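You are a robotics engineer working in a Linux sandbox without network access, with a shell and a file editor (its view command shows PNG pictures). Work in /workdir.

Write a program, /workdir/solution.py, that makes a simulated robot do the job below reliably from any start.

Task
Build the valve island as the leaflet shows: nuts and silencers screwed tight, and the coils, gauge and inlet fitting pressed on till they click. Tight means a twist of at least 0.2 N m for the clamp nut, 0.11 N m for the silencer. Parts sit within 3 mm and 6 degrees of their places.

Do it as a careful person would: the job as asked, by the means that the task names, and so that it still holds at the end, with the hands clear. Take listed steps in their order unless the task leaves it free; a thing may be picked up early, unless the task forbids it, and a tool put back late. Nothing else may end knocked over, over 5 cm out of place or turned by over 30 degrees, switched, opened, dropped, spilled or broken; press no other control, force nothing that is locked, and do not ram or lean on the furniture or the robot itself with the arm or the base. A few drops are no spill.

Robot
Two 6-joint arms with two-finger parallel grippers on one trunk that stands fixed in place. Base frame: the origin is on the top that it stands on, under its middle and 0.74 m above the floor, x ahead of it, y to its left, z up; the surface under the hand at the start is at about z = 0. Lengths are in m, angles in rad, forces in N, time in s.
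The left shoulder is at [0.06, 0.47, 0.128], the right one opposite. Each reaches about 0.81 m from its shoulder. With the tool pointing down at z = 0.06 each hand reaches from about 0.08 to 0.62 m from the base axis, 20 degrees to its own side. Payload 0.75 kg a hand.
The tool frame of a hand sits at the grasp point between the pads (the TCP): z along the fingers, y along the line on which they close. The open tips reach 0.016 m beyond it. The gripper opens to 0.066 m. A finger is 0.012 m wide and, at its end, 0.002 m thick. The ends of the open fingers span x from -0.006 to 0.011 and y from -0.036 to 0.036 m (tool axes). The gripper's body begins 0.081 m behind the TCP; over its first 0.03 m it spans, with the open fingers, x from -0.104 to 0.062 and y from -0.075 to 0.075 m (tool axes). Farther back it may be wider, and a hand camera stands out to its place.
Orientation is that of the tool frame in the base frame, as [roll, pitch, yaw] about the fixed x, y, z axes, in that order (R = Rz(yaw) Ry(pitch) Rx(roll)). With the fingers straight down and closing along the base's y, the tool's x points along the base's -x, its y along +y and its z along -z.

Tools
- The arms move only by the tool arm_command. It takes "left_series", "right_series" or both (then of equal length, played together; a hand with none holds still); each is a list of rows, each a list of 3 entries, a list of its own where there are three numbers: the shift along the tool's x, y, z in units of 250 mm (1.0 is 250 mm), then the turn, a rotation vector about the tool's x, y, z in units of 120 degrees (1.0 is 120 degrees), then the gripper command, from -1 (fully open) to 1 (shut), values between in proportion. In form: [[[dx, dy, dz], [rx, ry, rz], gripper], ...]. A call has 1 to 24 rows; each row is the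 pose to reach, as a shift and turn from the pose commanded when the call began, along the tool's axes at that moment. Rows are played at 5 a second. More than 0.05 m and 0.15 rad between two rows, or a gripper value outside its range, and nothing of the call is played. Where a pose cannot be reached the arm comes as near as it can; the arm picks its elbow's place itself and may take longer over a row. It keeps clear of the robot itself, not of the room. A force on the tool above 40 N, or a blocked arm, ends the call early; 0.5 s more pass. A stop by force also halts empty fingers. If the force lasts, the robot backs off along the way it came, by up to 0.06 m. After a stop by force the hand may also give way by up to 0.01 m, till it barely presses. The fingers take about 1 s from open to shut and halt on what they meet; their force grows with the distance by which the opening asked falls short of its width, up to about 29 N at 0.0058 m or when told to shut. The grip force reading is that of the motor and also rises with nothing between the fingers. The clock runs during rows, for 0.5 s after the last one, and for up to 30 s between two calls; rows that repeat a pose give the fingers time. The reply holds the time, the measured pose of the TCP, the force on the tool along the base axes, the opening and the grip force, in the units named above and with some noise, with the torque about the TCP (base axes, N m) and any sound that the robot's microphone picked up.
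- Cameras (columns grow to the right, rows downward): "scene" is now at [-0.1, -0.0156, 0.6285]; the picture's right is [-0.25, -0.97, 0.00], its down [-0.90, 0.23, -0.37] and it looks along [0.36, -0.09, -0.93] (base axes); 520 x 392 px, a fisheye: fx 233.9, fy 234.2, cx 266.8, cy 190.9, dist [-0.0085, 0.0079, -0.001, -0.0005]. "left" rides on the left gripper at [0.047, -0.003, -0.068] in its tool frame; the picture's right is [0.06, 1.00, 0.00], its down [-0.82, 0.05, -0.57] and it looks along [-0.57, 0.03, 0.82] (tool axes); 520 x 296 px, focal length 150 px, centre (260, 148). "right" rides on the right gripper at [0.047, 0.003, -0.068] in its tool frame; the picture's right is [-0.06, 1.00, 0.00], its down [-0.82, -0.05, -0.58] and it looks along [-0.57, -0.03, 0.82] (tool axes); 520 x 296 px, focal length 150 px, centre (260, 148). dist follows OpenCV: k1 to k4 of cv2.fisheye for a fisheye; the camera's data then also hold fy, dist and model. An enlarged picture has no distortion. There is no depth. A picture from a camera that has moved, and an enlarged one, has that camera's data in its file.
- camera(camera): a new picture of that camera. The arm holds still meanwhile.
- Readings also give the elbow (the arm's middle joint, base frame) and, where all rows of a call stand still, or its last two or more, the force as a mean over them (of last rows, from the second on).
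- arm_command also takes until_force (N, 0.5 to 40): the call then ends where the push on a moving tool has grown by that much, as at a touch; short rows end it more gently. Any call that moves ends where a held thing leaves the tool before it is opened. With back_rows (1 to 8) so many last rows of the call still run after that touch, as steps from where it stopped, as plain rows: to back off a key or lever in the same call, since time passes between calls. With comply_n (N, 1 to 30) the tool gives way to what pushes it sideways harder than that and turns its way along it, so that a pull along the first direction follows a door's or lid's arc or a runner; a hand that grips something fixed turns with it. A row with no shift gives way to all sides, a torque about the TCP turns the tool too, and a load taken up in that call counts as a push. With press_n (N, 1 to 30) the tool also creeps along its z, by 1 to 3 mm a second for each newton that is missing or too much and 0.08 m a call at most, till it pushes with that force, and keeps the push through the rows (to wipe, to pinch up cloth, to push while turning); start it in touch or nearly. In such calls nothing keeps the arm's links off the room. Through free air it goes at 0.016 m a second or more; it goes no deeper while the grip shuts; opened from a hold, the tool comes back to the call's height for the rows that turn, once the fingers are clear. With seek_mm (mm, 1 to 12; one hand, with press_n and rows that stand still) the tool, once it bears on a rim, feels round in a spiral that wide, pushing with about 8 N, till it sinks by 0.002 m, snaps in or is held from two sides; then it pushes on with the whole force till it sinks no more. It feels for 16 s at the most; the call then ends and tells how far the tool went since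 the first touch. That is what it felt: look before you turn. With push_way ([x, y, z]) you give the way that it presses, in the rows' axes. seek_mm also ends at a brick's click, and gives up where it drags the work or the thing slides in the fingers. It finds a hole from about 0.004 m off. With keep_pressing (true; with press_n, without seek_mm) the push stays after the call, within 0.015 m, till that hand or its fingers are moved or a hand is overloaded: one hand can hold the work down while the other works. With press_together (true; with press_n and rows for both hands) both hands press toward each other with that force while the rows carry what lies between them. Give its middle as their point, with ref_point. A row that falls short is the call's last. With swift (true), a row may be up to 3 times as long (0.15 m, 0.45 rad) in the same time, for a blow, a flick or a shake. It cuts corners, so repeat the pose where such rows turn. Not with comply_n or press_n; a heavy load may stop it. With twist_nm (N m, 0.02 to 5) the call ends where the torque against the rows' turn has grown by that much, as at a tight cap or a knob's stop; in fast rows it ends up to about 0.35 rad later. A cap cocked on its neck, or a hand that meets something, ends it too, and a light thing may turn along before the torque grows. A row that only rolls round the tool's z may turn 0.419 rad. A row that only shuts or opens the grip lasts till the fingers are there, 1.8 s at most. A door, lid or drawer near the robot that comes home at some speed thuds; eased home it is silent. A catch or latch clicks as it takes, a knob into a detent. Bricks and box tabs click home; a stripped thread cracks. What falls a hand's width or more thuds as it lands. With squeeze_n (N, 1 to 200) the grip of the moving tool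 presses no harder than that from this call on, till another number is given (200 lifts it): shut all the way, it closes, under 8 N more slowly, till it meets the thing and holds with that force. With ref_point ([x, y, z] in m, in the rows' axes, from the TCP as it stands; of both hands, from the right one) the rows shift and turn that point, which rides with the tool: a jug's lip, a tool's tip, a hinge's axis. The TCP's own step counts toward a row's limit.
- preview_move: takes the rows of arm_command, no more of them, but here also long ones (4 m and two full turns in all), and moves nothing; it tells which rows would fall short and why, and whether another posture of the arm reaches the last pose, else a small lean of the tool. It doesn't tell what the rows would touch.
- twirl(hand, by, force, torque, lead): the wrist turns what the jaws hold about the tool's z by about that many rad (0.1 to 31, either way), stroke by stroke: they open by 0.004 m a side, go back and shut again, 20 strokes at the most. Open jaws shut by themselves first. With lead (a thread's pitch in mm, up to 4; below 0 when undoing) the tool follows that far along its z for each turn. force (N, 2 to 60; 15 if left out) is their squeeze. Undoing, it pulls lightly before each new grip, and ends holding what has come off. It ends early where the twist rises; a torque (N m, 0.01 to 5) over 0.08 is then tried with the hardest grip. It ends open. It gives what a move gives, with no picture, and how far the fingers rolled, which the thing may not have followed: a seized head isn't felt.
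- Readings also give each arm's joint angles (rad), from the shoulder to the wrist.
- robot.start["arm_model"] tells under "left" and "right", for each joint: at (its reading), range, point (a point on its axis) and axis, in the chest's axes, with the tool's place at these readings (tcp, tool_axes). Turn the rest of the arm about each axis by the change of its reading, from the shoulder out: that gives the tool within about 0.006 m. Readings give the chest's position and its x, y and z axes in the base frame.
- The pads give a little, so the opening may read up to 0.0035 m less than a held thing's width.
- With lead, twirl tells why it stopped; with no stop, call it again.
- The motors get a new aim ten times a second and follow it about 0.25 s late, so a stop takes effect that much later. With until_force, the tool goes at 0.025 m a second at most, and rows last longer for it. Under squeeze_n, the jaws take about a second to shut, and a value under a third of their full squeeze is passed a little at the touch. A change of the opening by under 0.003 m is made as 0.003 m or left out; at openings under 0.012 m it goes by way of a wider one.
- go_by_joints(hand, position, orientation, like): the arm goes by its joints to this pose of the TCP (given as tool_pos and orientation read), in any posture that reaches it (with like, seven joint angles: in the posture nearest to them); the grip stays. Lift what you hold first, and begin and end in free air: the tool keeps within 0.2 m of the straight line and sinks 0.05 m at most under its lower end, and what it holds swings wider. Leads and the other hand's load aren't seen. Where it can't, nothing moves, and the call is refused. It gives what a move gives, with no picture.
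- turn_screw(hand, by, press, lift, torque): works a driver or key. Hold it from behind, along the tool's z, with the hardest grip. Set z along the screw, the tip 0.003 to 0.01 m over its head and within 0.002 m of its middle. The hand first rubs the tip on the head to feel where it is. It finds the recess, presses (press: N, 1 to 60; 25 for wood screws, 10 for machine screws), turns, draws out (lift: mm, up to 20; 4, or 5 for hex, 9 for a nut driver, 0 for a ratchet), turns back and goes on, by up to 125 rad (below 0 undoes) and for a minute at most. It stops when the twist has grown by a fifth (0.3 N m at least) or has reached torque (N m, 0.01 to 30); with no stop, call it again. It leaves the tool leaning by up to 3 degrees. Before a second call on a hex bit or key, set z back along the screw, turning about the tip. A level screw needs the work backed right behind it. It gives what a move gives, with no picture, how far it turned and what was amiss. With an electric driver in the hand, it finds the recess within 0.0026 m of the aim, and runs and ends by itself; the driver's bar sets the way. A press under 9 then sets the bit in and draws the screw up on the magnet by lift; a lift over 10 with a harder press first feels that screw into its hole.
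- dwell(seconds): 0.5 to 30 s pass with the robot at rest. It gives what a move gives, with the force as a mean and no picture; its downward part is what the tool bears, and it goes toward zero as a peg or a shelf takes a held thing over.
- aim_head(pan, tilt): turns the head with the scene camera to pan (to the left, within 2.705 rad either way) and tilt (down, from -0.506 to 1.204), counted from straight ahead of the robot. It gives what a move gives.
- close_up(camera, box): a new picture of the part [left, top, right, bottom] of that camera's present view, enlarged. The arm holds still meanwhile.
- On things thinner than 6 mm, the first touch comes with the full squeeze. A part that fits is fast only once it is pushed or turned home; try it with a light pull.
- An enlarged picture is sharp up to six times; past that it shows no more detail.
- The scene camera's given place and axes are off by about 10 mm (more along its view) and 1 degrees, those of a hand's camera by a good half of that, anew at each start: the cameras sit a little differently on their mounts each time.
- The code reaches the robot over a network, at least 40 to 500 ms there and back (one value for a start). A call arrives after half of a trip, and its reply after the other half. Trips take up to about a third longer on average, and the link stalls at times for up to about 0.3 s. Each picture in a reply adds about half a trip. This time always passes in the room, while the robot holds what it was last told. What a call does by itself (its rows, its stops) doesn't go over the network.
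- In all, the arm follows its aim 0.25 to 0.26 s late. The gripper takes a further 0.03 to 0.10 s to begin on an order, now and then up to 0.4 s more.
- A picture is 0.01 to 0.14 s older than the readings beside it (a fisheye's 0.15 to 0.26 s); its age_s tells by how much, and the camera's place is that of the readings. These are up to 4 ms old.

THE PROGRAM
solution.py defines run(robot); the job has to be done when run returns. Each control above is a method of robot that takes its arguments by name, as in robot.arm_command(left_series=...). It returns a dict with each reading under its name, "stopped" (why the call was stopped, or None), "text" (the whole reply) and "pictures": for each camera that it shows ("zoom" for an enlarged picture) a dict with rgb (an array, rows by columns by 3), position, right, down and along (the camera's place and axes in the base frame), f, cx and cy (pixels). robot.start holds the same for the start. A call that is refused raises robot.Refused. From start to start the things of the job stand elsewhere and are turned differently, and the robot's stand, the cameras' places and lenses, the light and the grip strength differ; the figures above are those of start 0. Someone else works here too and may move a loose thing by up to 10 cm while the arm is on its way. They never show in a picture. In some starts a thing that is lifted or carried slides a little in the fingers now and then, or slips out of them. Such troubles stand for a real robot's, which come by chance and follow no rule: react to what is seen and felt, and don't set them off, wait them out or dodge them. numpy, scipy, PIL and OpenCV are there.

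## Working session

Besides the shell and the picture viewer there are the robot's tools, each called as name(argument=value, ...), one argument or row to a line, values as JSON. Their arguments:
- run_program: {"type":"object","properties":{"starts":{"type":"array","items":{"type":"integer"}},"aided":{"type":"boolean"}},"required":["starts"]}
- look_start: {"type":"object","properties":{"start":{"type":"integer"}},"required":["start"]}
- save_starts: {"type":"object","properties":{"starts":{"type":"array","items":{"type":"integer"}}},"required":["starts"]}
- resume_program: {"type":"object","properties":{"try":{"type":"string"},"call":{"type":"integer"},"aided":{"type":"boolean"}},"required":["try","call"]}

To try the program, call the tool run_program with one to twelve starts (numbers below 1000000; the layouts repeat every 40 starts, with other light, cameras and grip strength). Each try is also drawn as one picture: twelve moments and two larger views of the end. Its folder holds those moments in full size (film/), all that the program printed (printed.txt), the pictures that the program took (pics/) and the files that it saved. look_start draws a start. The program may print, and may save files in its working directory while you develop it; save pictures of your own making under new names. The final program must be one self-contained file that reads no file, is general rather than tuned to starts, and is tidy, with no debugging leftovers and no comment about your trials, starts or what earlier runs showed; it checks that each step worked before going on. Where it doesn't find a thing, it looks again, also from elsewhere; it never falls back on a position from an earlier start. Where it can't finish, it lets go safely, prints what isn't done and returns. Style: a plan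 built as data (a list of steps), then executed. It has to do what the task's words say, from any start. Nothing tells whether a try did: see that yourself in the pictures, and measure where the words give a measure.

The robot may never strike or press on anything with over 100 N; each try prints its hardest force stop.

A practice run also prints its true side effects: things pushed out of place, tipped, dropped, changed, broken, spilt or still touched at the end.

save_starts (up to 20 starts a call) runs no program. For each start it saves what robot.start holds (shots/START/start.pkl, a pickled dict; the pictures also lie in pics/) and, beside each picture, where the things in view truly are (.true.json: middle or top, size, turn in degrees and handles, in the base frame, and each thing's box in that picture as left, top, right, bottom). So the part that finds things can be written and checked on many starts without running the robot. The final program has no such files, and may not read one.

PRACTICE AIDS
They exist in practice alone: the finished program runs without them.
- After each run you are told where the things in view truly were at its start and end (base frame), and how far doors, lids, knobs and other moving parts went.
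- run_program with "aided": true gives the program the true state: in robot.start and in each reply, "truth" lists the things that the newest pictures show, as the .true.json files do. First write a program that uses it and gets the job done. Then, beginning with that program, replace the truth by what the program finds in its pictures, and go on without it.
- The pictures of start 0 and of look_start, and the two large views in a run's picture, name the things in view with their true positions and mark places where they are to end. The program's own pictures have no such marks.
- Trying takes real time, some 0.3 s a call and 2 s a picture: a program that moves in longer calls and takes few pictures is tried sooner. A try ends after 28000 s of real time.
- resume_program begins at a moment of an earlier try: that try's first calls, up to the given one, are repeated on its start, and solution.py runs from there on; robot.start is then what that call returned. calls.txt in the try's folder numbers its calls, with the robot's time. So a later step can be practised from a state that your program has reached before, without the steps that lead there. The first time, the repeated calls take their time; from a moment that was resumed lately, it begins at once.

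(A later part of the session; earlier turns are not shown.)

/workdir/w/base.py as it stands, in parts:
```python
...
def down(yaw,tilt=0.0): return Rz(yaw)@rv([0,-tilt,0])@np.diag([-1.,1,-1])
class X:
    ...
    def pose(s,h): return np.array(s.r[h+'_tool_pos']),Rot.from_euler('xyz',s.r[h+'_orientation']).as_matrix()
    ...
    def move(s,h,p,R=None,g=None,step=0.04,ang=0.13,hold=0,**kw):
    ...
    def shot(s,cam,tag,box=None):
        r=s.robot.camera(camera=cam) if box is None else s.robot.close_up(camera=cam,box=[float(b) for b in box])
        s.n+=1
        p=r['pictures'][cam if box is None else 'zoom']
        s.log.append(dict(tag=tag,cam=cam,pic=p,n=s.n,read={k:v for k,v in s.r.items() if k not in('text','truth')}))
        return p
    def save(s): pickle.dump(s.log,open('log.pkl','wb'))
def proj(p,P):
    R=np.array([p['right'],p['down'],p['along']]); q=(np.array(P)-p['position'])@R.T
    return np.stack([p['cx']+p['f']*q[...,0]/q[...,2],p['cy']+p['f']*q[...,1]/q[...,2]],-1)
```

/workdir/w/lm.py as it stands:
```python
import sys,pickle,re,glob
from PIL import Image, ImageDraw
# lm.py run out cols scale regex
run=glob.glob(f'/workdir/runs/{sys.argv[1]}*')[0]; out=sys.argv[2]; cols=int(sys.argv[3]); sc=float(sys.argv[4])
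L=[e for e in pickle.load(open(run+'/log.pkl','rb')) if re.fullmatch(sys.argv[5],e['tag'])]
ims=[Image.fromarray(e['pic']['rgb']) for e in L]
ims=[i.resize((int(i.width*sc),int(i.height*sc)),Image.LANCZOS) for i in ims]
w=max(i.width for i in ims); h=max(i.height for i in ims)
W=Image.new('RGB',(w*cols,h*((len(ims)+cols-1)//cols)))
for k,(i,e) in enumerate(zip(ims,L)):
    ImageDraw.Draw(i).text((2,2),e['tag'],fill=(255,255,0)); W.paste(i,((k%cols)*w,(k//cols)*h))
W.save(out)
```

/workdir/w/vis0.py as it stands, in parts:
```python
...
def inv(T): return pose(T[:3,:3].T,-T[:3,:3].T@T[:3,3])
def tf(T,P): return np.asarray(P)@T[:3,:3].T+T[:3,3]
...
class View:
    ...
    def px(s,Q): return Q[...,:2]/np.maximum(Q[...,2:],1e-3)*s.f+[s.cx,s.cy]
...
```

run_program(
  starts=[7,29,34,15],
)

```text
start 7: the program ran to its end; ended at 8 s after 11 calls; force stops 0; side effects: none; picture: runs/006_start7/film.png
truly, at the start (base frame, m): clamp bar middle [0.186, 0.128, 0.005], turned -103.0 degrees; seal plate middle [0.28, 0.437, 0.017], turned -90.0 degrees; blue valve middle [0.593, 0.389, 0.028], turned -152.0 degrees; seal plate middle [0.28, 0.389, 0.017], turned -90.0 degrees; red valve middle [0.434, 0.08, 0.028], turned 10.0 degrees; seal plate middle [0.28, 0.341, 0.017], turned -90.0 degrees; blue valve middle [0.092, 0.296, 0.028], turned 36.0 degrees; seal plate middle [0.28, 0.293, 0.017], turned -90.0 degrees; silver valve middle [0.365, 0.318, 0.028], turned -50.0 degrees; solenoid coil middle [0.532, 0.073, 0.013], turned 73.0 degrees; solenoid coil middle [0.45, -0.012, 0.013], turned 171.0 degrees; solenoid coil middle [0.354, -0.165, 0.013], turned -118.0 degrees; solenoid coil middle [0.414, -0.136, 0.013], turned 119.0 degrees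; clamp nut middle [0.222, -0.102, 0.008], turned 27.0 degrees; clamp nut middle [0.388, 0.181, 0.008], turned -125.0 degrees; silencer middle [0.462, -0.246, 0.009], turned -136.0 degrees
truly, at the end (base frame, m): clamp bar middle [0.186, 0.128, 0.005], turned -103.0 degrees; seal plate middle [0.28, 0.437, 0.017], turned -90.0 degrees; blue valve middle [0.593, 0.389, 0.028], turned -152.0 degrees; seal plate middle [0.28, 0.389, 0.017], turned -90.0 degrees; red valve middle [0.434, 0.08, 0.028], turned 10.0 degrees; seal plate middle [0.28, 0.341, 0.017], turned -90.0 degrees; blue valve middle [0.092, 0.296, 0.028], turned 36.0 degrees; seal plate middle [0.28, 0.293, 0.017], turned -90.0 degrees; silver valve middle [0.365, 0.318, 0.028], turned -50.0 degrees; solenoid coil middle [0.532, 0.073, 0.013], turned 73.0 degrees; solenoid coil middle [0.45, -0.012, 0.013], turned 171.0 degrees; solenoid coil middle [0.354, -0.165, 0.013], turned -118.0 degrees; solenoid coil middle [0.414, -0.136, 0.013], turned 119.0 degrees; clamp nut middle [0.222, -0.102, 0.008], turned 27.0 degrees; clamp nut middle [0.388, 0.181, 0.008], turned -125.0 degrees; silencer middle [0.462, -0.246, 0.009], turned -136.0 degrees
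[0.002, 1.1] []
626.2 -305.5 159.0
767.6 12.7 149.9
768.3 507.0 149.5
626.2 823.7 160.5
711.9 -269.7 489.6
912.0 12.1 526.9
914.7 506.0 528.2
712.4 787.6 491.2

start 29: the program ran to its end; ended at 5 s after 11 calls; force stops 0; side effects: none; picture: runs/006_start29/film.png
truly, at the start (base frame, m): clamp bar middle [0.372, 0.003, 0.005], turned -113.0 degrees; seal plate middle [0.23, 0.337, 0.017], turned -90.0 degrees; blue valve middle [0.317, 0.158, 0.028], turned 19.0 degrees; seal plate middle [0.23, 0.289, 0.017], turned -90.0 degrees; red valve middle [0.32, 0.311, 0.028], turned 57.0 degrees; seal plate middle [0.23, 0.241, 0.017], turned -90.0 degrees; blue valve middle [0.101, 0.057, 0.028], turned -149.0 degrees; seal plate middle [0.23, 0.193, 0.017], turned -90.0 degrees; silver valve middle [0.315, 0.407, 0.028], turned -123.0 degrees; solenoid coil middle [0.146, -0.089, 0.013], turned 158.0 degrees; solenoid coil middle [0.374, -0.416, 0.013], turned 178.0 degrees; solenoid coil middle [0.289, -0.311, 0.013], turned 5.0 degrees; solenoid coil middle [0.202, -0.553, 0.013], turned -32.0 degrees; clamp nut middle [0.384, -0.165, 0.008], turned -10.0 degrees; clamp nut middle [0.199, 0.012, 0.008], turned -155.0 degrees; silencer middle [0.442, -0.279, 0.009], turned -2.0 degrees
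truly, at the end (base frame, m): clamp bar middle [0.372, 0.003, 0.005], turned -113.0 degrees; seal plate middle [0.23, 0.337, 0.017], turned -90.0 degrees; blue valve middle [0.317, 0.158, 0.028], turned 19.0 degrees; seal plate middle [0.23, 0.289, 0.017], turned -90.0 degrees; red valve middle [0.32, 0.311, 0.028], turned 57.0 degrees; seal plate middle [0.23, 0.241, 0.017], turned -90.0 degrees; blue valve middle [0.101, 0.057, 0.028], turned -149.0 degrees; seal plate middle [0.23, 0.193, 0.017], turned -90.0 degrees; silver valve middle [0.315, 0.407, 0.028], turned -123.0 degrees; solenoid coil middle [0.146, -0.089, 0.013], turned 158.0 degrees; solenoid coil middle [0.374, -0.416, 0.013], turned 178.0 degrees; solenoid coil middle [0.289, -0.311, 0.013], turned 5.0 degrees; solenoid coil middle [0.202, -0.553, 0.013], turned -32.0 degrees; clamp nut middle [0.384, -0.165, 0.008], turned -10.0 degrees; clamp nut middle [0.199, 0.012, 0.008], turned -155.0 degrees; silencer middle [0.442, -0.279, 0.009], turned -2.0 degrees
[-0.002, 1.1] []
626.2 -303.7 159.6
768.9 12.7 148.4
768.3 507.4 148.5
625.4 825.1 157.9
713.0 -267.7 490.6
913.8 14.1 527.2
913.8 508.1 526.2
711.9 789.8 488.6

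start 34: the program ran to its end; ended at 6 s after 11 calls; force stops 0; side effects: none; picture: runs/006_start34/film.png
truly, at the start (base frame, m): clamp bar middle [0.329, 0.014, 0.005], turned -72.0 degrees; seal plate middle [0.23, 0.487, 0.017], turned -90.0 degrees; blue valve middle [0.336, 0.456, 0.028], turned 155.0 degrees; seal plate middle [0.23, 0.439, 0.017], turned -90.0 degrees; red valve middle [0.184, 0.271, 0.028], turned 159.0 degrees; seal plate middle [0.23, 0.391, 0.017], turned -90.0 degrees; blue valve middle [0.258, 0.573, 0.028], turned 84.0 degrees; seal plate middle [0.23, 0.343, 0.017], turned -90.0 degrees; silver valve middle [0.154, 0.343, 0.028], turned 114.0 degrees; solenoid coil middle [0.346, 0.279, 0.013], turned -78.0 degrees; solenoid coil middle [0.142, 0.085, 0.013], turned 39.0 degrees; solenoid coil middle [0.463, -0.072, 0.013], turned -11.0 degrees; solenoid coil middle [0.073, -0.055, 0.013], turned -105.0 degrees; clamp nut middle [0.387, 0.16, 0.008], turned -83.0 degrees; clamp nut middle [0.193, 0.087, 0.008], turned 150.0 degrees; silencer middle [0.396, -0.326, 0.009], turned -171.0 degrees
truly, at the end (base frame, m): clamp bar middle [0.329, 0.014, 0.005], turned -72.0 degrees; seal plate middle [0.23, 0.487, 0.017], turned -90.0 degrees; blue valve middle [0.336, 0.456, 0.028], turned 155.0 degrees; seal plate middle [0.23, 0.439, 0.017], turned -90.0 degrees; red valve middle [0.184, 0.271, 0.028], turned 159.0 degrees; seal plate middle [0.23, 0.391, 0.017], turned -90.0 degrees; blue valve middle [0.258, 0.573, 0.028], turned 84.0 degrees; seal plate middle [0.23, 0.343, 0.017], turned -90.0 degrees; silver valve middle [0.154, 0.343, 0.028], turned 114.0 degrees; solenoid coil middle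 [0.346, 0.279, 0.013], turned -78.0 degrees; solenoid coil middle [0.142, 0.085, 0.013], turned 39.0 degrees; solenoid coil middle [0.463, -0.072, 0.013], turned -11.0 degrees; solenoid coil middle [0.073, -0.055, 0.013], turned -105.0 degrees; clamp nut middle [0.387, 0.16, 0.008], turned -83.0 degrees; clamp nut middle [0.193, 0.087, 0.008], turned 150.0 degrees; silencer middle [0.396, -0.326, 0.009], turned -171.0 degrees
[0.0, 1.098] []
625.4 -303.6 159.1
768.3 12.7 148.3
767.6 507.0 148.4
625.8 824.6 158.3
713.5 -269.1 489.8
914.7 13.1 526.5
913.8 507.6 525.9
712.4 789.2 488.8

start 15: the program ran to its end; ended at 7 s after 11 calls; force stops 0; side effects: none; picture: runs/006_start15/film.png
truly, at the start (base frame, m): clamp bar middle [0.257, 0.112, 0.005], turned -92.0 degrees; seal plate middle [0.221, -0.437, 0.017], turned 92.0 degrees; blue valve middle [0.363, -0.131, 0.028], turned 32.0 degrees; seal plate middle [0.22, -0.389, 0.017], turned 90.0 degrees; red valve middle [0.311, -0.438, 0.028], turned 107.0 degrees; seal plate middle [0.22, -0.341, 0.017], turned 90.0 degrees; blue valve middle [0.261, -0.152, 0.028], turned 176.0 degrees; seal plate middle [0.22, -0.293, 0.017], turned 90.0 degrees; silver valve middle [0.328, -0.276, 0.028], turned 81.0 degrees; solenoid coil middle [0.055, 0.084, 0.013], turned 79.0 degrees; solenoid coil middle [0.343, -0.027, 0.013], turned 24.0 degrees; solenoid coil middle [0.361, 0.102, 0.013], turned 148.0 degrees; solenoid coil middle [0.251, 0.401, 0.013], turned -100.0 degrees; clamp nut middle [0.06, -0.102, 0.008], turned 102.0 degrees; clamp nut middle [0.031, -0.176, 0.008], turned -132.0 degrees; silencer middle [0.143, 0.09, 0.009], turned 39.0 degrees
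truly, at the end (base frame, m): clamp bar middle [0.257, 0.112, 0.005], turned -92.0 degrees; seal plate middle [0.221, -0.437, 0.017], turned 92.0 degrees; blue valve middle [0.363, -0.131, 0.028], turned 32.0 degrees; seal plate middle [0.22, -0.389, 0.017], turned 90.0 degrees; red valve middle [0.311, -0.438, 0.028], turned 107.0 degrees; seal plate middle [0.22, -0.341, 0.017], turned 90.0 degrees; blue valve middle [0.261, -0.152, 0.028], turned 176.0 degrees; seal plate middle [0.22, -0.293, 0.017], turned 90.0 degrees; silver valve middle [0.328, -0.276, 0.028], turned 81.0 degrees; solenoid coil middle [0.055, 0.084, 0.013], turned 79.0 degrees; solenoid coil middle [0.343, -0.027, 0.013], turned 24.0 degrees; solenoid coil middle [0.361, 0.102, 0.013], turned 148.0 degrees; solenoid coil middle [0.251, 0.401, 0.013], turned -100.0 degrees; clamp nut middle [0.06, -0.102, 0.008], turned 102.0 degrees; clamp nut middle [0.031, -0.176, 0.008], turned -132.0 degrees; silencer middle [0.143, 0.09, 0.009], turned 39.0 degrees
[-0.002, 1.101] []
627.0 -303.8 162.3
769.5 12.7 151.1
768.9 507.4 151.4
625.8 824.9 160.2
711.9 -267.3 492.6
913.8 14.1 530.1
912.0 508.1 528.8
711.3 790.0 490.9
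```

```bash
cd /workdir; ls runs; cat runs/006*/printed.txt
```

```text
003_start1
004_start1
005_start1
006_start15
006_start29
006_start34
006_start7
[-0.002, 1.101] []
627.0 -303.8 162.3
769.5 12.7 151.1
768.9 507.4 151.4
625.8 824.9 160.2
711.9 -267.3 492.6
913.8 14.1 530.1
912.0 508.1 528.8
711.3 790.0 490.9
[-0.002, 1.1] []
626.2 -303.7 159.6
768.9 12.7 148.4
768.3 507.4 148.5
625.4 825.1 157.9
713.0 -267.7 490.6
913.8 14.1 527.2
913.8 508.1 526.2
711.9 789.8 488.6
[0.0, 1.098] []
625.4 -303.6 159.1
768.3 12.7 148.3
767.6 507.0 148.4
625.8 824.6 158.3
713.5 -269.1 489.8
914.7 13.1 526.5
913.8 507.6 525.9
712.4 789.2 488.8
[0.002, 1.1] []
626.2 -305.5 159.0
767.6 12.7 149.9
768.3 507.0 149.5
626.2 823.7 160.5
711.9 -269.7 489.6
912.0 12.1 526.9
914.7 506.0 528.2
712.4 787.6 491.2
```

```bash
cd /workdir; cat > w/t3.py <<'EOF'
import sys; sys.path.insert(0,'w')
from vis0 import *; import pickle,glob
from PIL import Image
ims=[]
for s in(7,29,34,15):
    L=pickle.load(open(f'runs/006_start{s}/log.pkl','rb'))
    X,Y=np.meshgrid(np.arange(.7,-.03,-.001),np.arange(.78,-.78,-.001),indexing='ij'); P=np.stack([X,Y,0*X],-1)
    out=np.zeros(X.shape+(3,),np.uint8); best=np.zeros(X.shape)
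    for e in L[1:]:
        v=View(e['pic']); uv=v.px(tf(inv(v.T),P)).astype(np.float32); m=np.minimum(uv,519-uv).min(-1); k=m>best
        out[k]=cv2.remap(v.rgb,uv[...,0],uv[...,1],cv2.INTER_CUBIC)[k]; best[k]=m[k]
    ims.append(out)
Image.fromarray(np.vstack(ims[:2])).save('w/a.png'); Image.fromarray(np.vstack(ims[2:])).save('w/b.png')
EOF
python3 w/t3.py
```

```text
(no output)
```

View /workdir/w/b.png

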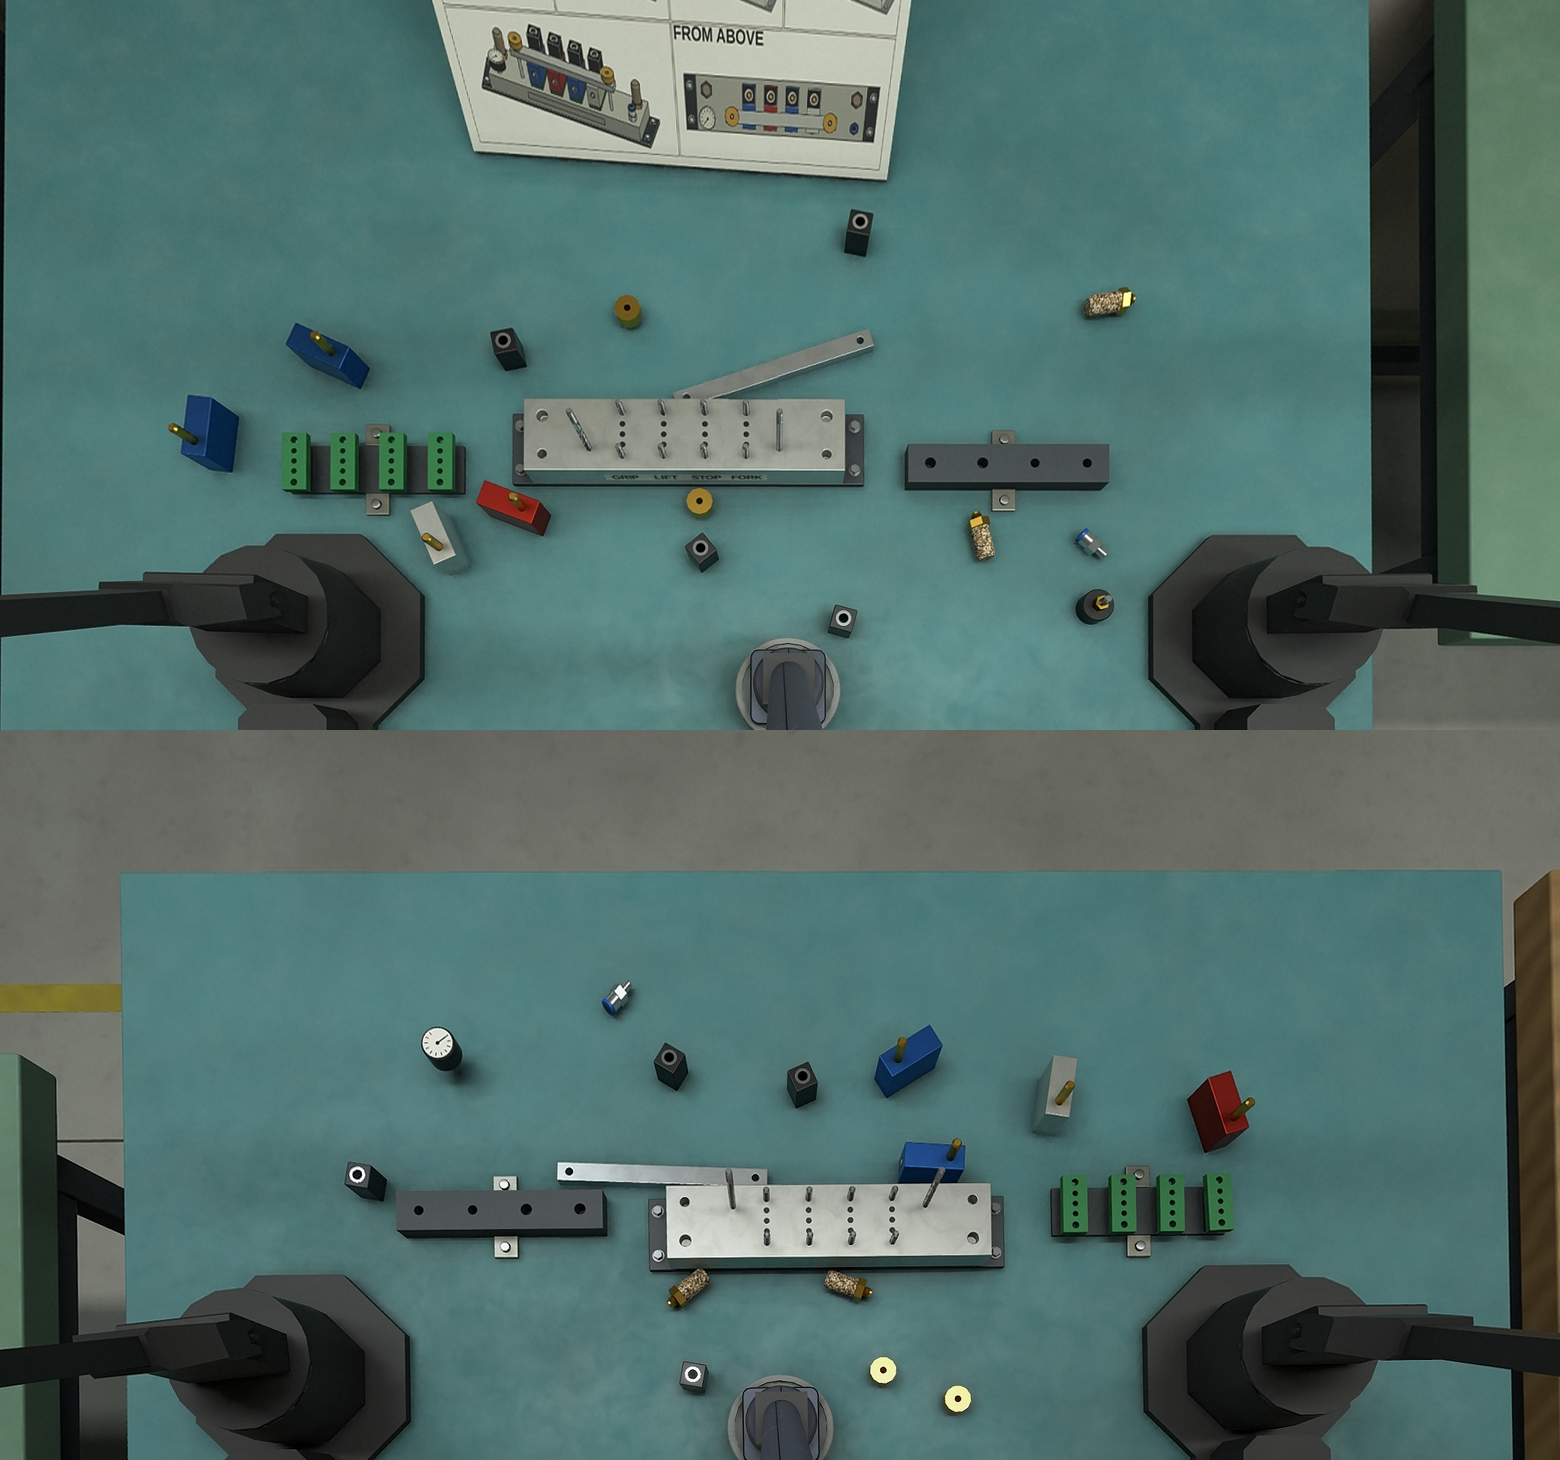

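```bash
cd /workdir; cat w/base.py > solution.py; cat >> solution.py <<'EOF'
def run(robot):
    x=X(robot)
    x.move('left',(0.28,0.47,0.33),down(0)); x.move('right',(0.28,-0.47,0.33),down(0))
    def survey(h,name,P,yaws,half):
        P=np.array(P)
        for k,(yaw,tilt) in enumerate(yaws):
            R=down(yaw,tilt); cam=np.array([.047,0,-.068]); al=np.array([-.57,0,.82])
            p=P-R@(cam+al*.16)
            q,_=x.pose(h); x.move(h,(q[0],q[1],max(q[2],.13))); x.move(h,(p[0],p[1],.14),R); x.move(h,p,R,hold=3)
            pic=x.shot(h,f'{name}{k}'); u=proj(pic,P)
            im=pic['rgb'].astype(int); m=((im[...,1]-im[...,0])<0.12*im[...,1]+2)|(im[...,2]>1.4*im[...,1])
            m=cv2.morphologyEx(m.astype(np.uint8),cv2.MORPH_CLOSE,np.ones((3,3))); n,lab,st,c=cv2.connectedComponentsWithStats(m)
            ok=[i for i in range(1,n) if 80<st[i,4]<5000 and np.linalg.norm(c[i]-u)<28]
            if ok and half<70: u=c[min(ok,key=lambda i:np.linalg.norm(c[i]-u))]
            x.shot(h,f'{name}{k}z',[u[0]-half,u[1]-half*.56,u[0]+half,u[1]+half*.56])
    for h in('left','right'):
        for g in(-1,0,1):
            x.move(h,x.pose(h)[0],g=g,hold=6); x.shot(h,f'f{h}{g}'); x.shot(h,f'f{h}{g}z',[170,70,350,170])
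        x.move(h,x.pose(h)[0],g=-1,hold=4)
    V=[(0,-.55),(0,0),(0,.35),(-1.2,.2),(1.2,.2)]
    survey('left','gauge',(.355,.325,.025),V,55)
    survey('left','fit',(.425,.155,.008),V,45)
    survey('left','coil',(.361,.102,.013),V[:4],45)
    survey('left','holder',(.22,.27,.02),[(0,-.55),(-.5,0),(-1.5,0)],120)
    x.move('left',(0.28,0.47,0.33),down(0))
    survey('right','valve',(.363,-.131,.028),V[:3]+[(1,.1),(2.1,.1)],68)
    survey('right','nut',(.06,-.102,.008),[(1.5,-.55),(1.5,0),(1.5,.35),(2.3,.3)],45)
    survey('right','sil',(.145,-.065,.009),[(1.5,-.55),(.5,-.3),(0,0),(1.5,-.1)],55)
    survey('right','seal',(.22,-.32,.02),[(0,-.55),(0,0),(1.5,-.2)],90)
    x.move('right',(0.28,-0.3,0.2),down(0))
    x.move('left',(0.3,0.25,0.2),down(0,0.)); 
    robot.aim_head(pan=0,tilt=.9)
    p=x.shot('scene','sc')
    x.shot('scene','grip1',[330,60,420,150]);x.shot('scene','grip2',[130,60,220,150])
    x.save()
EOF
```

```text
(no output)
```

run_program(
  starts=[15],
)

```text
start 15: the program ran to its end; ended at 232 s after 194 calls; force stops 0; side effects: none; picture: runs/007_start15/film.png
truly, at the start (base frame, m): clamp bar middle [0.257, 0.112, 0.005], turned -92.0 degrees; seal plate middle [0.221, -0.437, 0.017], turned 92.0 degrees; blue valve middle [0.363, -0.131, 0.028], turned 32.0 degrees; seal plate middle [0.22, -0.389, 0.017], turned 90.0 degrees; red valve middle [0.311, -0.438, 0.028], turned 107.0 degrees; seal plate middle [0.22, -0.341, 0.017], turned 90.0 degrees; blue valve middle [0.261, -0.152, 0.028], turned 176.0 degrees; seal plate middle [0.22, -0.293, 0.017], turned 90.0 degrees; silver valve middle [0.328, -0.276, 0.028], turned 81.0 degrees; solenoid coil middle [0.055, 0.084, 0.013], turned 79.0 degrees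; solenoid coil middle [0.343, -0.027, 0.013], turned 24.0 degrees; solenoid coil middle [0.361, 0.102, 0.013], turned 148.0 degrees; solenoid coil middle [0.251, 0.401, 0.013], turned -100.0 degrees; clamp nut middle [0.06, -0.102, 0.008], turned 102.0 degrees; clamp nut middle [0.031, -0.176, 0.008], turned -132.0 degrees; silencer middle [0.143, 0.09, 0.009], turned 39.0 degrees
truly, at the end (base frame, m): clamp bar middle [0.257, 0.112, 0.005], turned -92.0 degrees; seal plate middle [0.221, -0.437, 0.017], turned 92.0 degrees; blue valve middle [0.363, -0.131, 0.028], turned 32.0 degrees; seal plate middle [0.22, -0.389, 0.017], turned 90.0 degrees; red valve middle [0.311, -0.438, 0.028], turned 107.0 degrees; seal plate middle [0.22, -0.341, 0.017], turned 90.0 degrees; blue valve middle [0.261, -0.152, 0.028], turned 176.0 degrees; seal plate middle [0.22, -0.293, 0.017], turned 90.0 degrees; silver valve middle [0.328, -0.276, 0.028], turned 81.0 degrees; solenoid coil middle [0.055, 0.084, 0.013], turned 79.0 degrees; solenoid coil middle [0.343, -0.027, 0.013], turned 24.0 degrees; solenoid coil middle [0.361, 0.102, 0.013], turned 148.0 degrees; solenoid coil middle [0.251, 0.401, 0.013], turned -100.0 degrees; clamp nut middle [0.06, -0.102, 0.008], turned 102.0 degrees; clamp nut middle [0.031, -0.176, 0.008], turned -132.0 degrees; silencer middle [0.143, 0.09, 0.009], turned 39.0 degrees
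```

```bash
cd /workdir; rm -f w/a.png w/b.png; python3 w/lm.py 007 w/a.png 3 1 '(gauge|fit|coil).z'; python3 w/lm.py 007 w/b.png 3 1 '(valve|nut|sil|seal).z'
```

```text
(no output)
```

View /workdir/w/a.png

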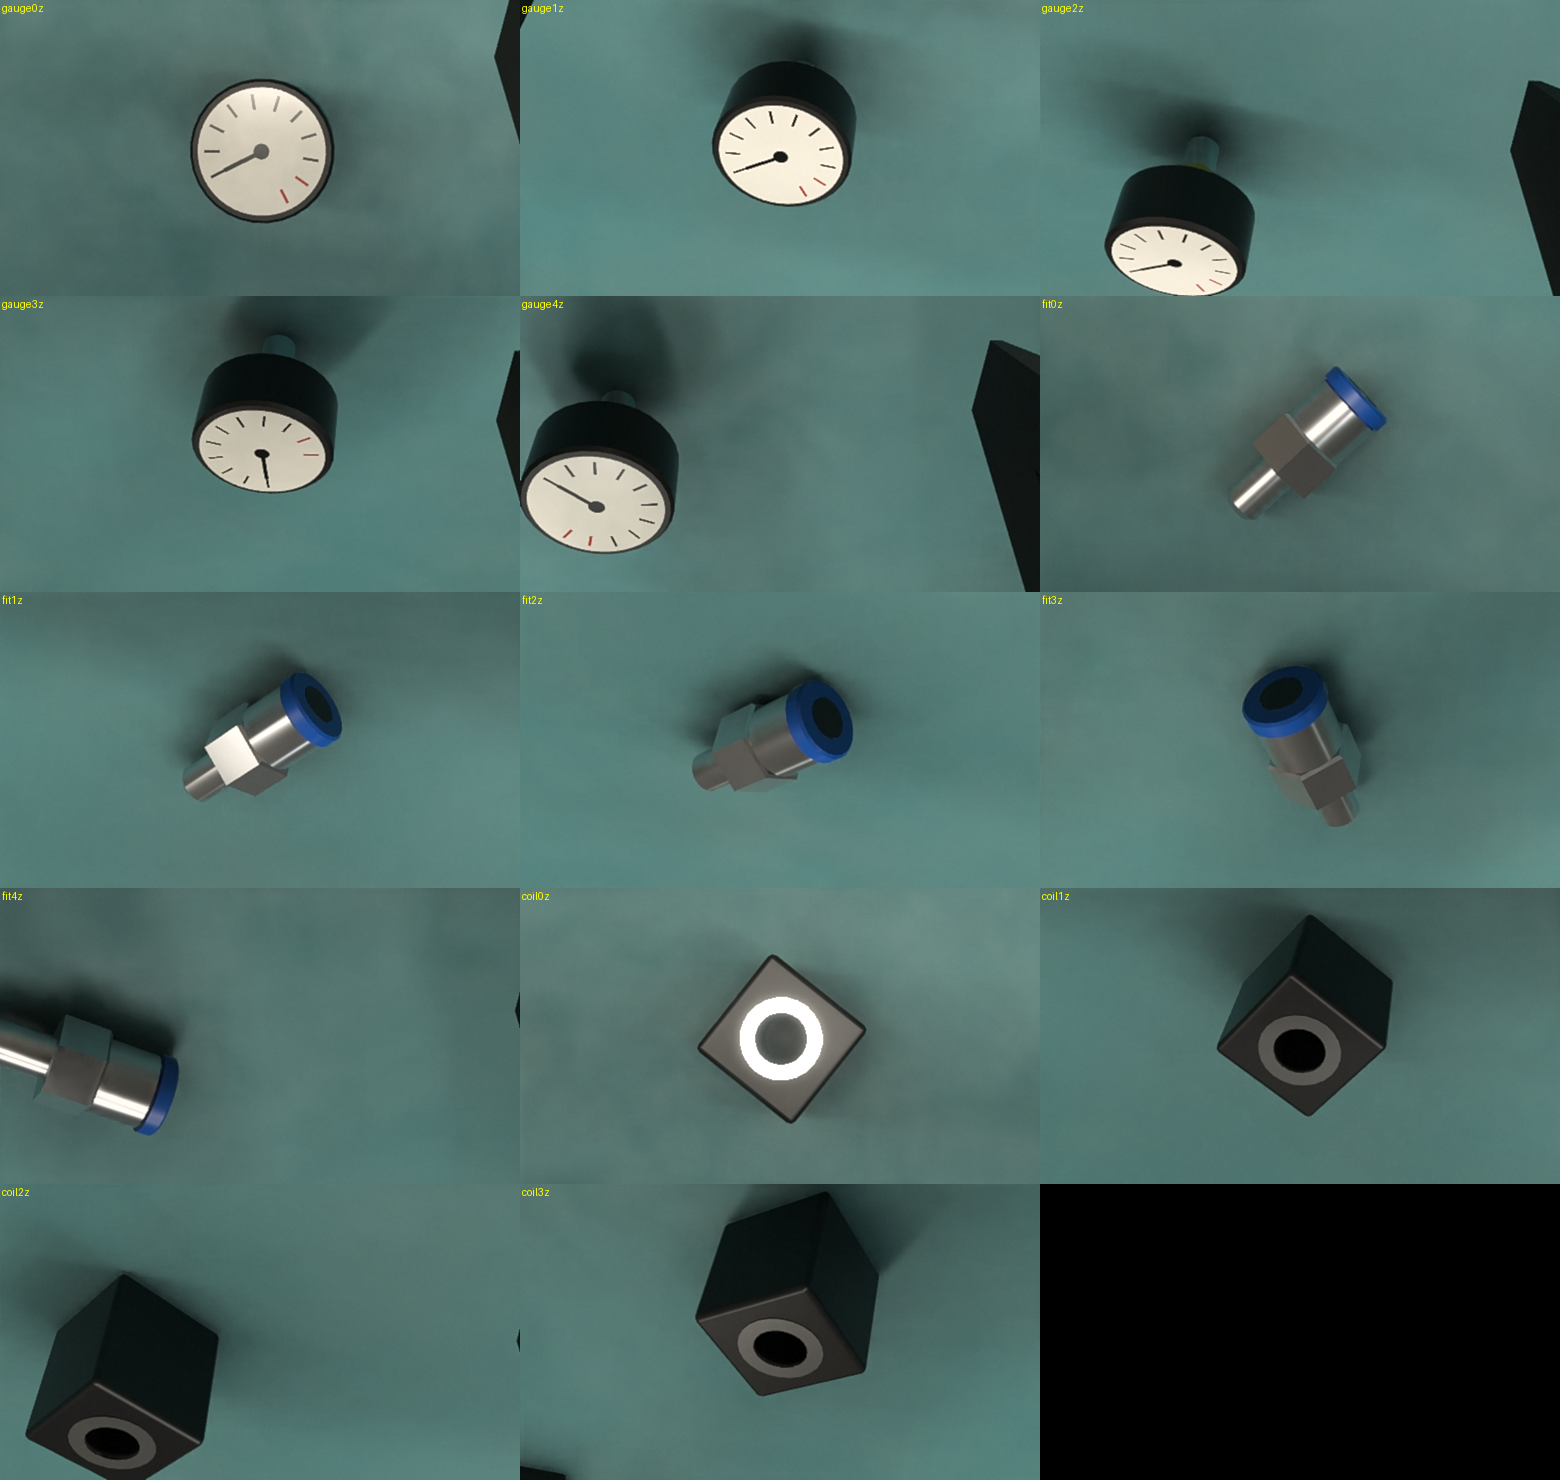

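View /workdir/w/b.png

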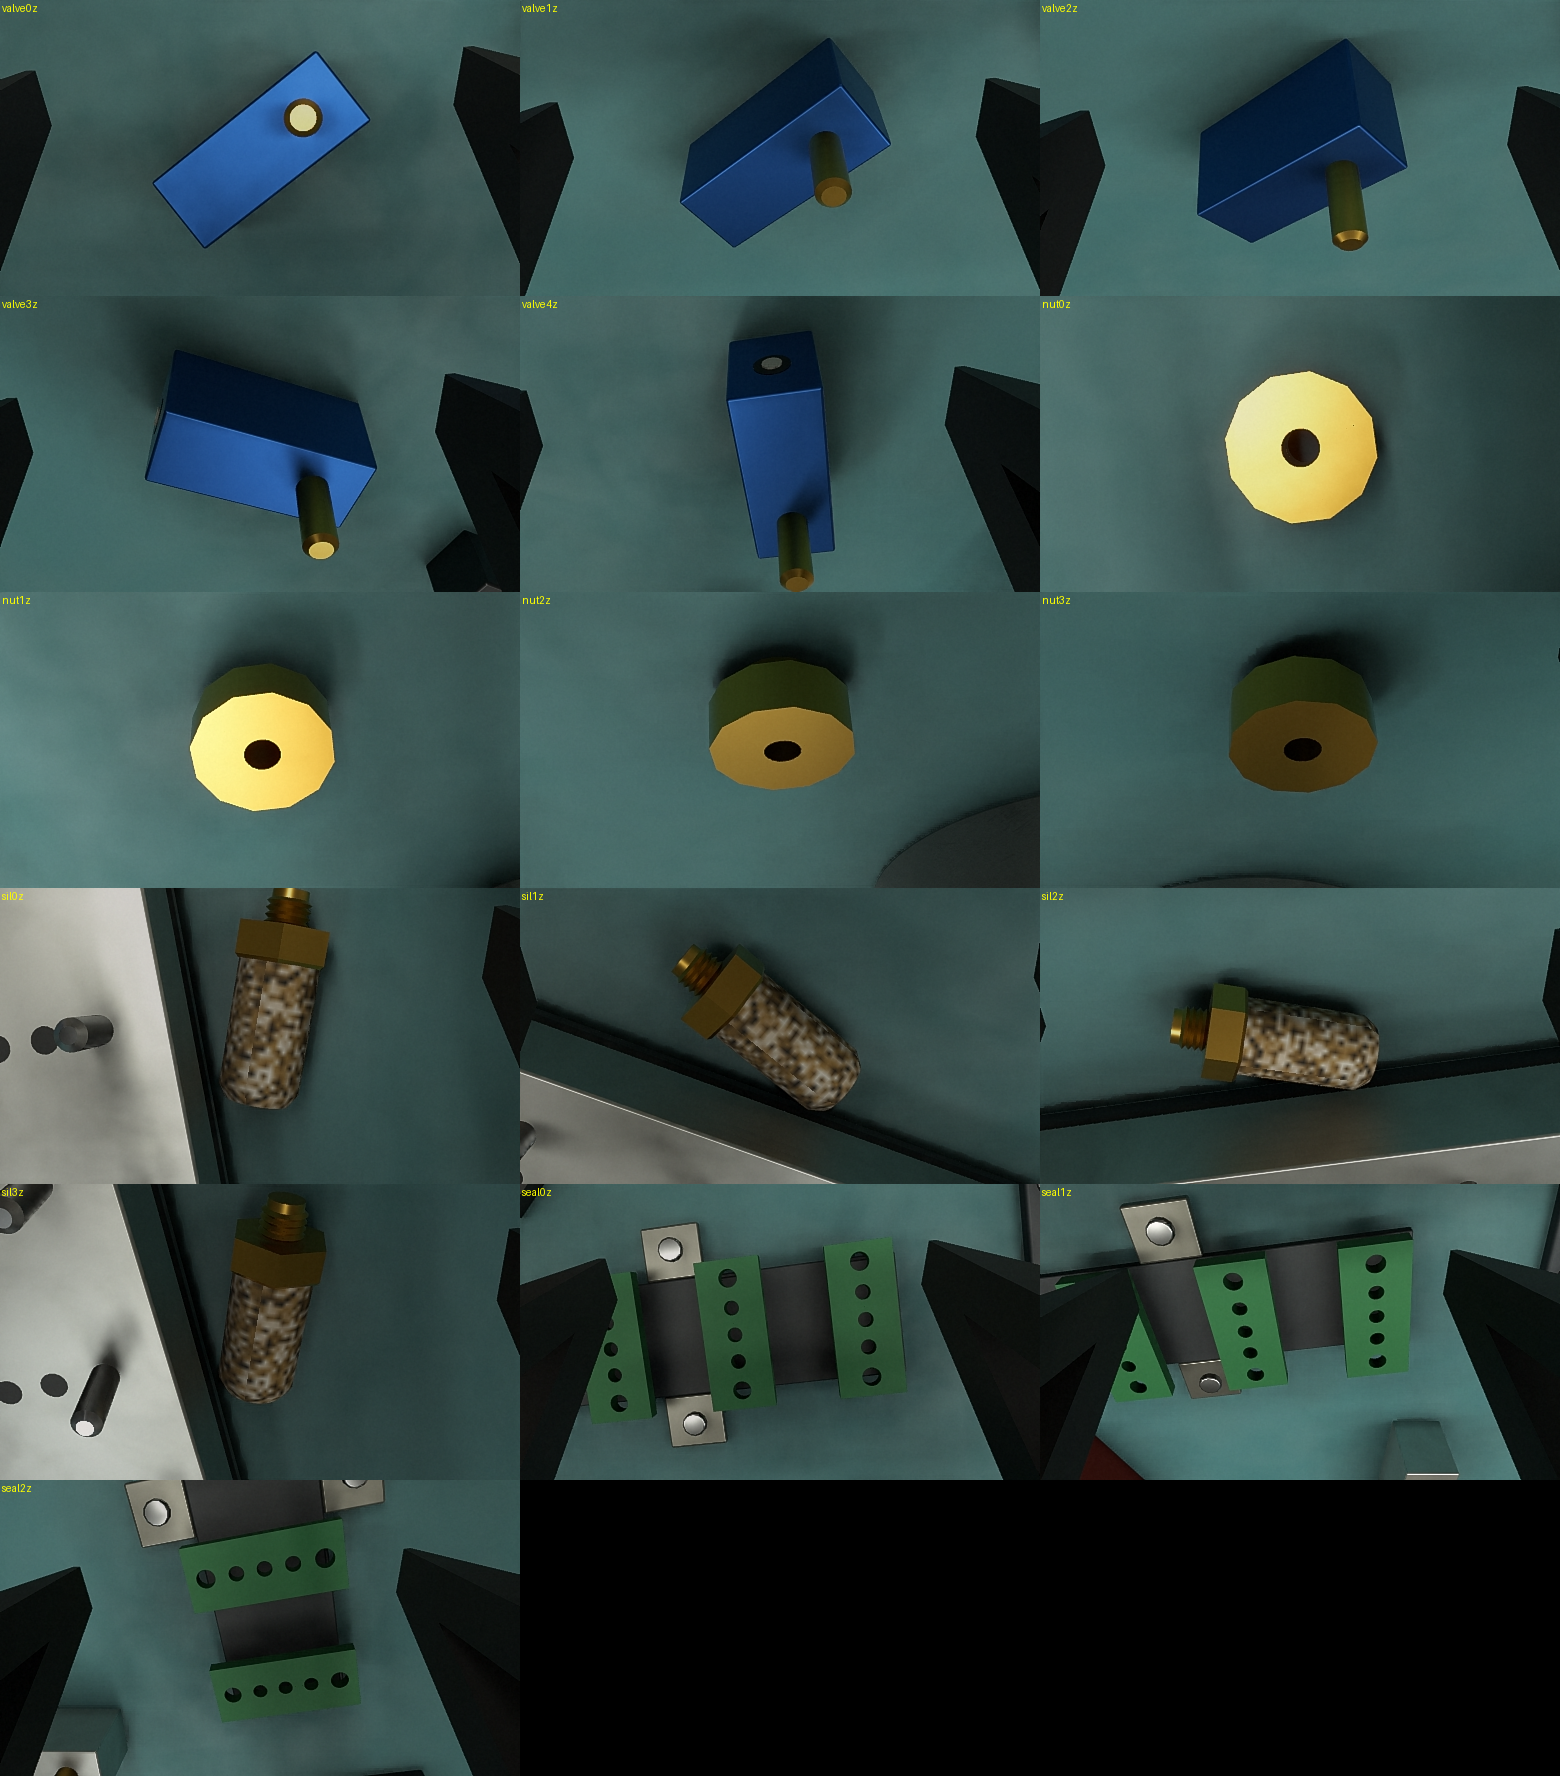

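```bash
cd /workdir; rm -f w/a.png w/b.png; cat > w/t4.py <<'EOF'
import pickle,numpy as np,cv2
from PIL import Image
L={e['tag']:e for e in pickle.load(open('runs/007_start15/log.pkl','rb'))}
g=lambda t:(255*(L[t]['pic']['rgb']/255.)**.45).astype(np.uint8)
rows=[np.hstack([g(f'fright{k}{z}') for k in(-1,0,1)]) for z in('','z')]+[np.hstack([g(f'holder{k}z') for k in range(3)])]
rows.append(np.hstack([g('sc')[:392],g('grip1')[60:452],g('grip2')[60:452]]))
Image.fromarray(np.vstack(rows)).save('w/a.png')
for k in(-1,0,1): print(L[f'fright{k}']['read']['right_opening'],L[f'fright{k}']['read']['right_gripper_force'],{a:b for a,b in L[f'fright{k}z']['pic'].items() if a in('f','cx','cy')})
EOF
python3 w/t4.py
```

```text
0.0659 0.1 {'f': 433.6, 'cx': 260.0, 'cy': 228.9}
0.0329 0.1 {'f': 433.6, 'cx': 260.0, 'cy': 228.9}
0.0 25.5 {'f': 433.6, 'cx': 260.0, 'cy': 228.9}
```

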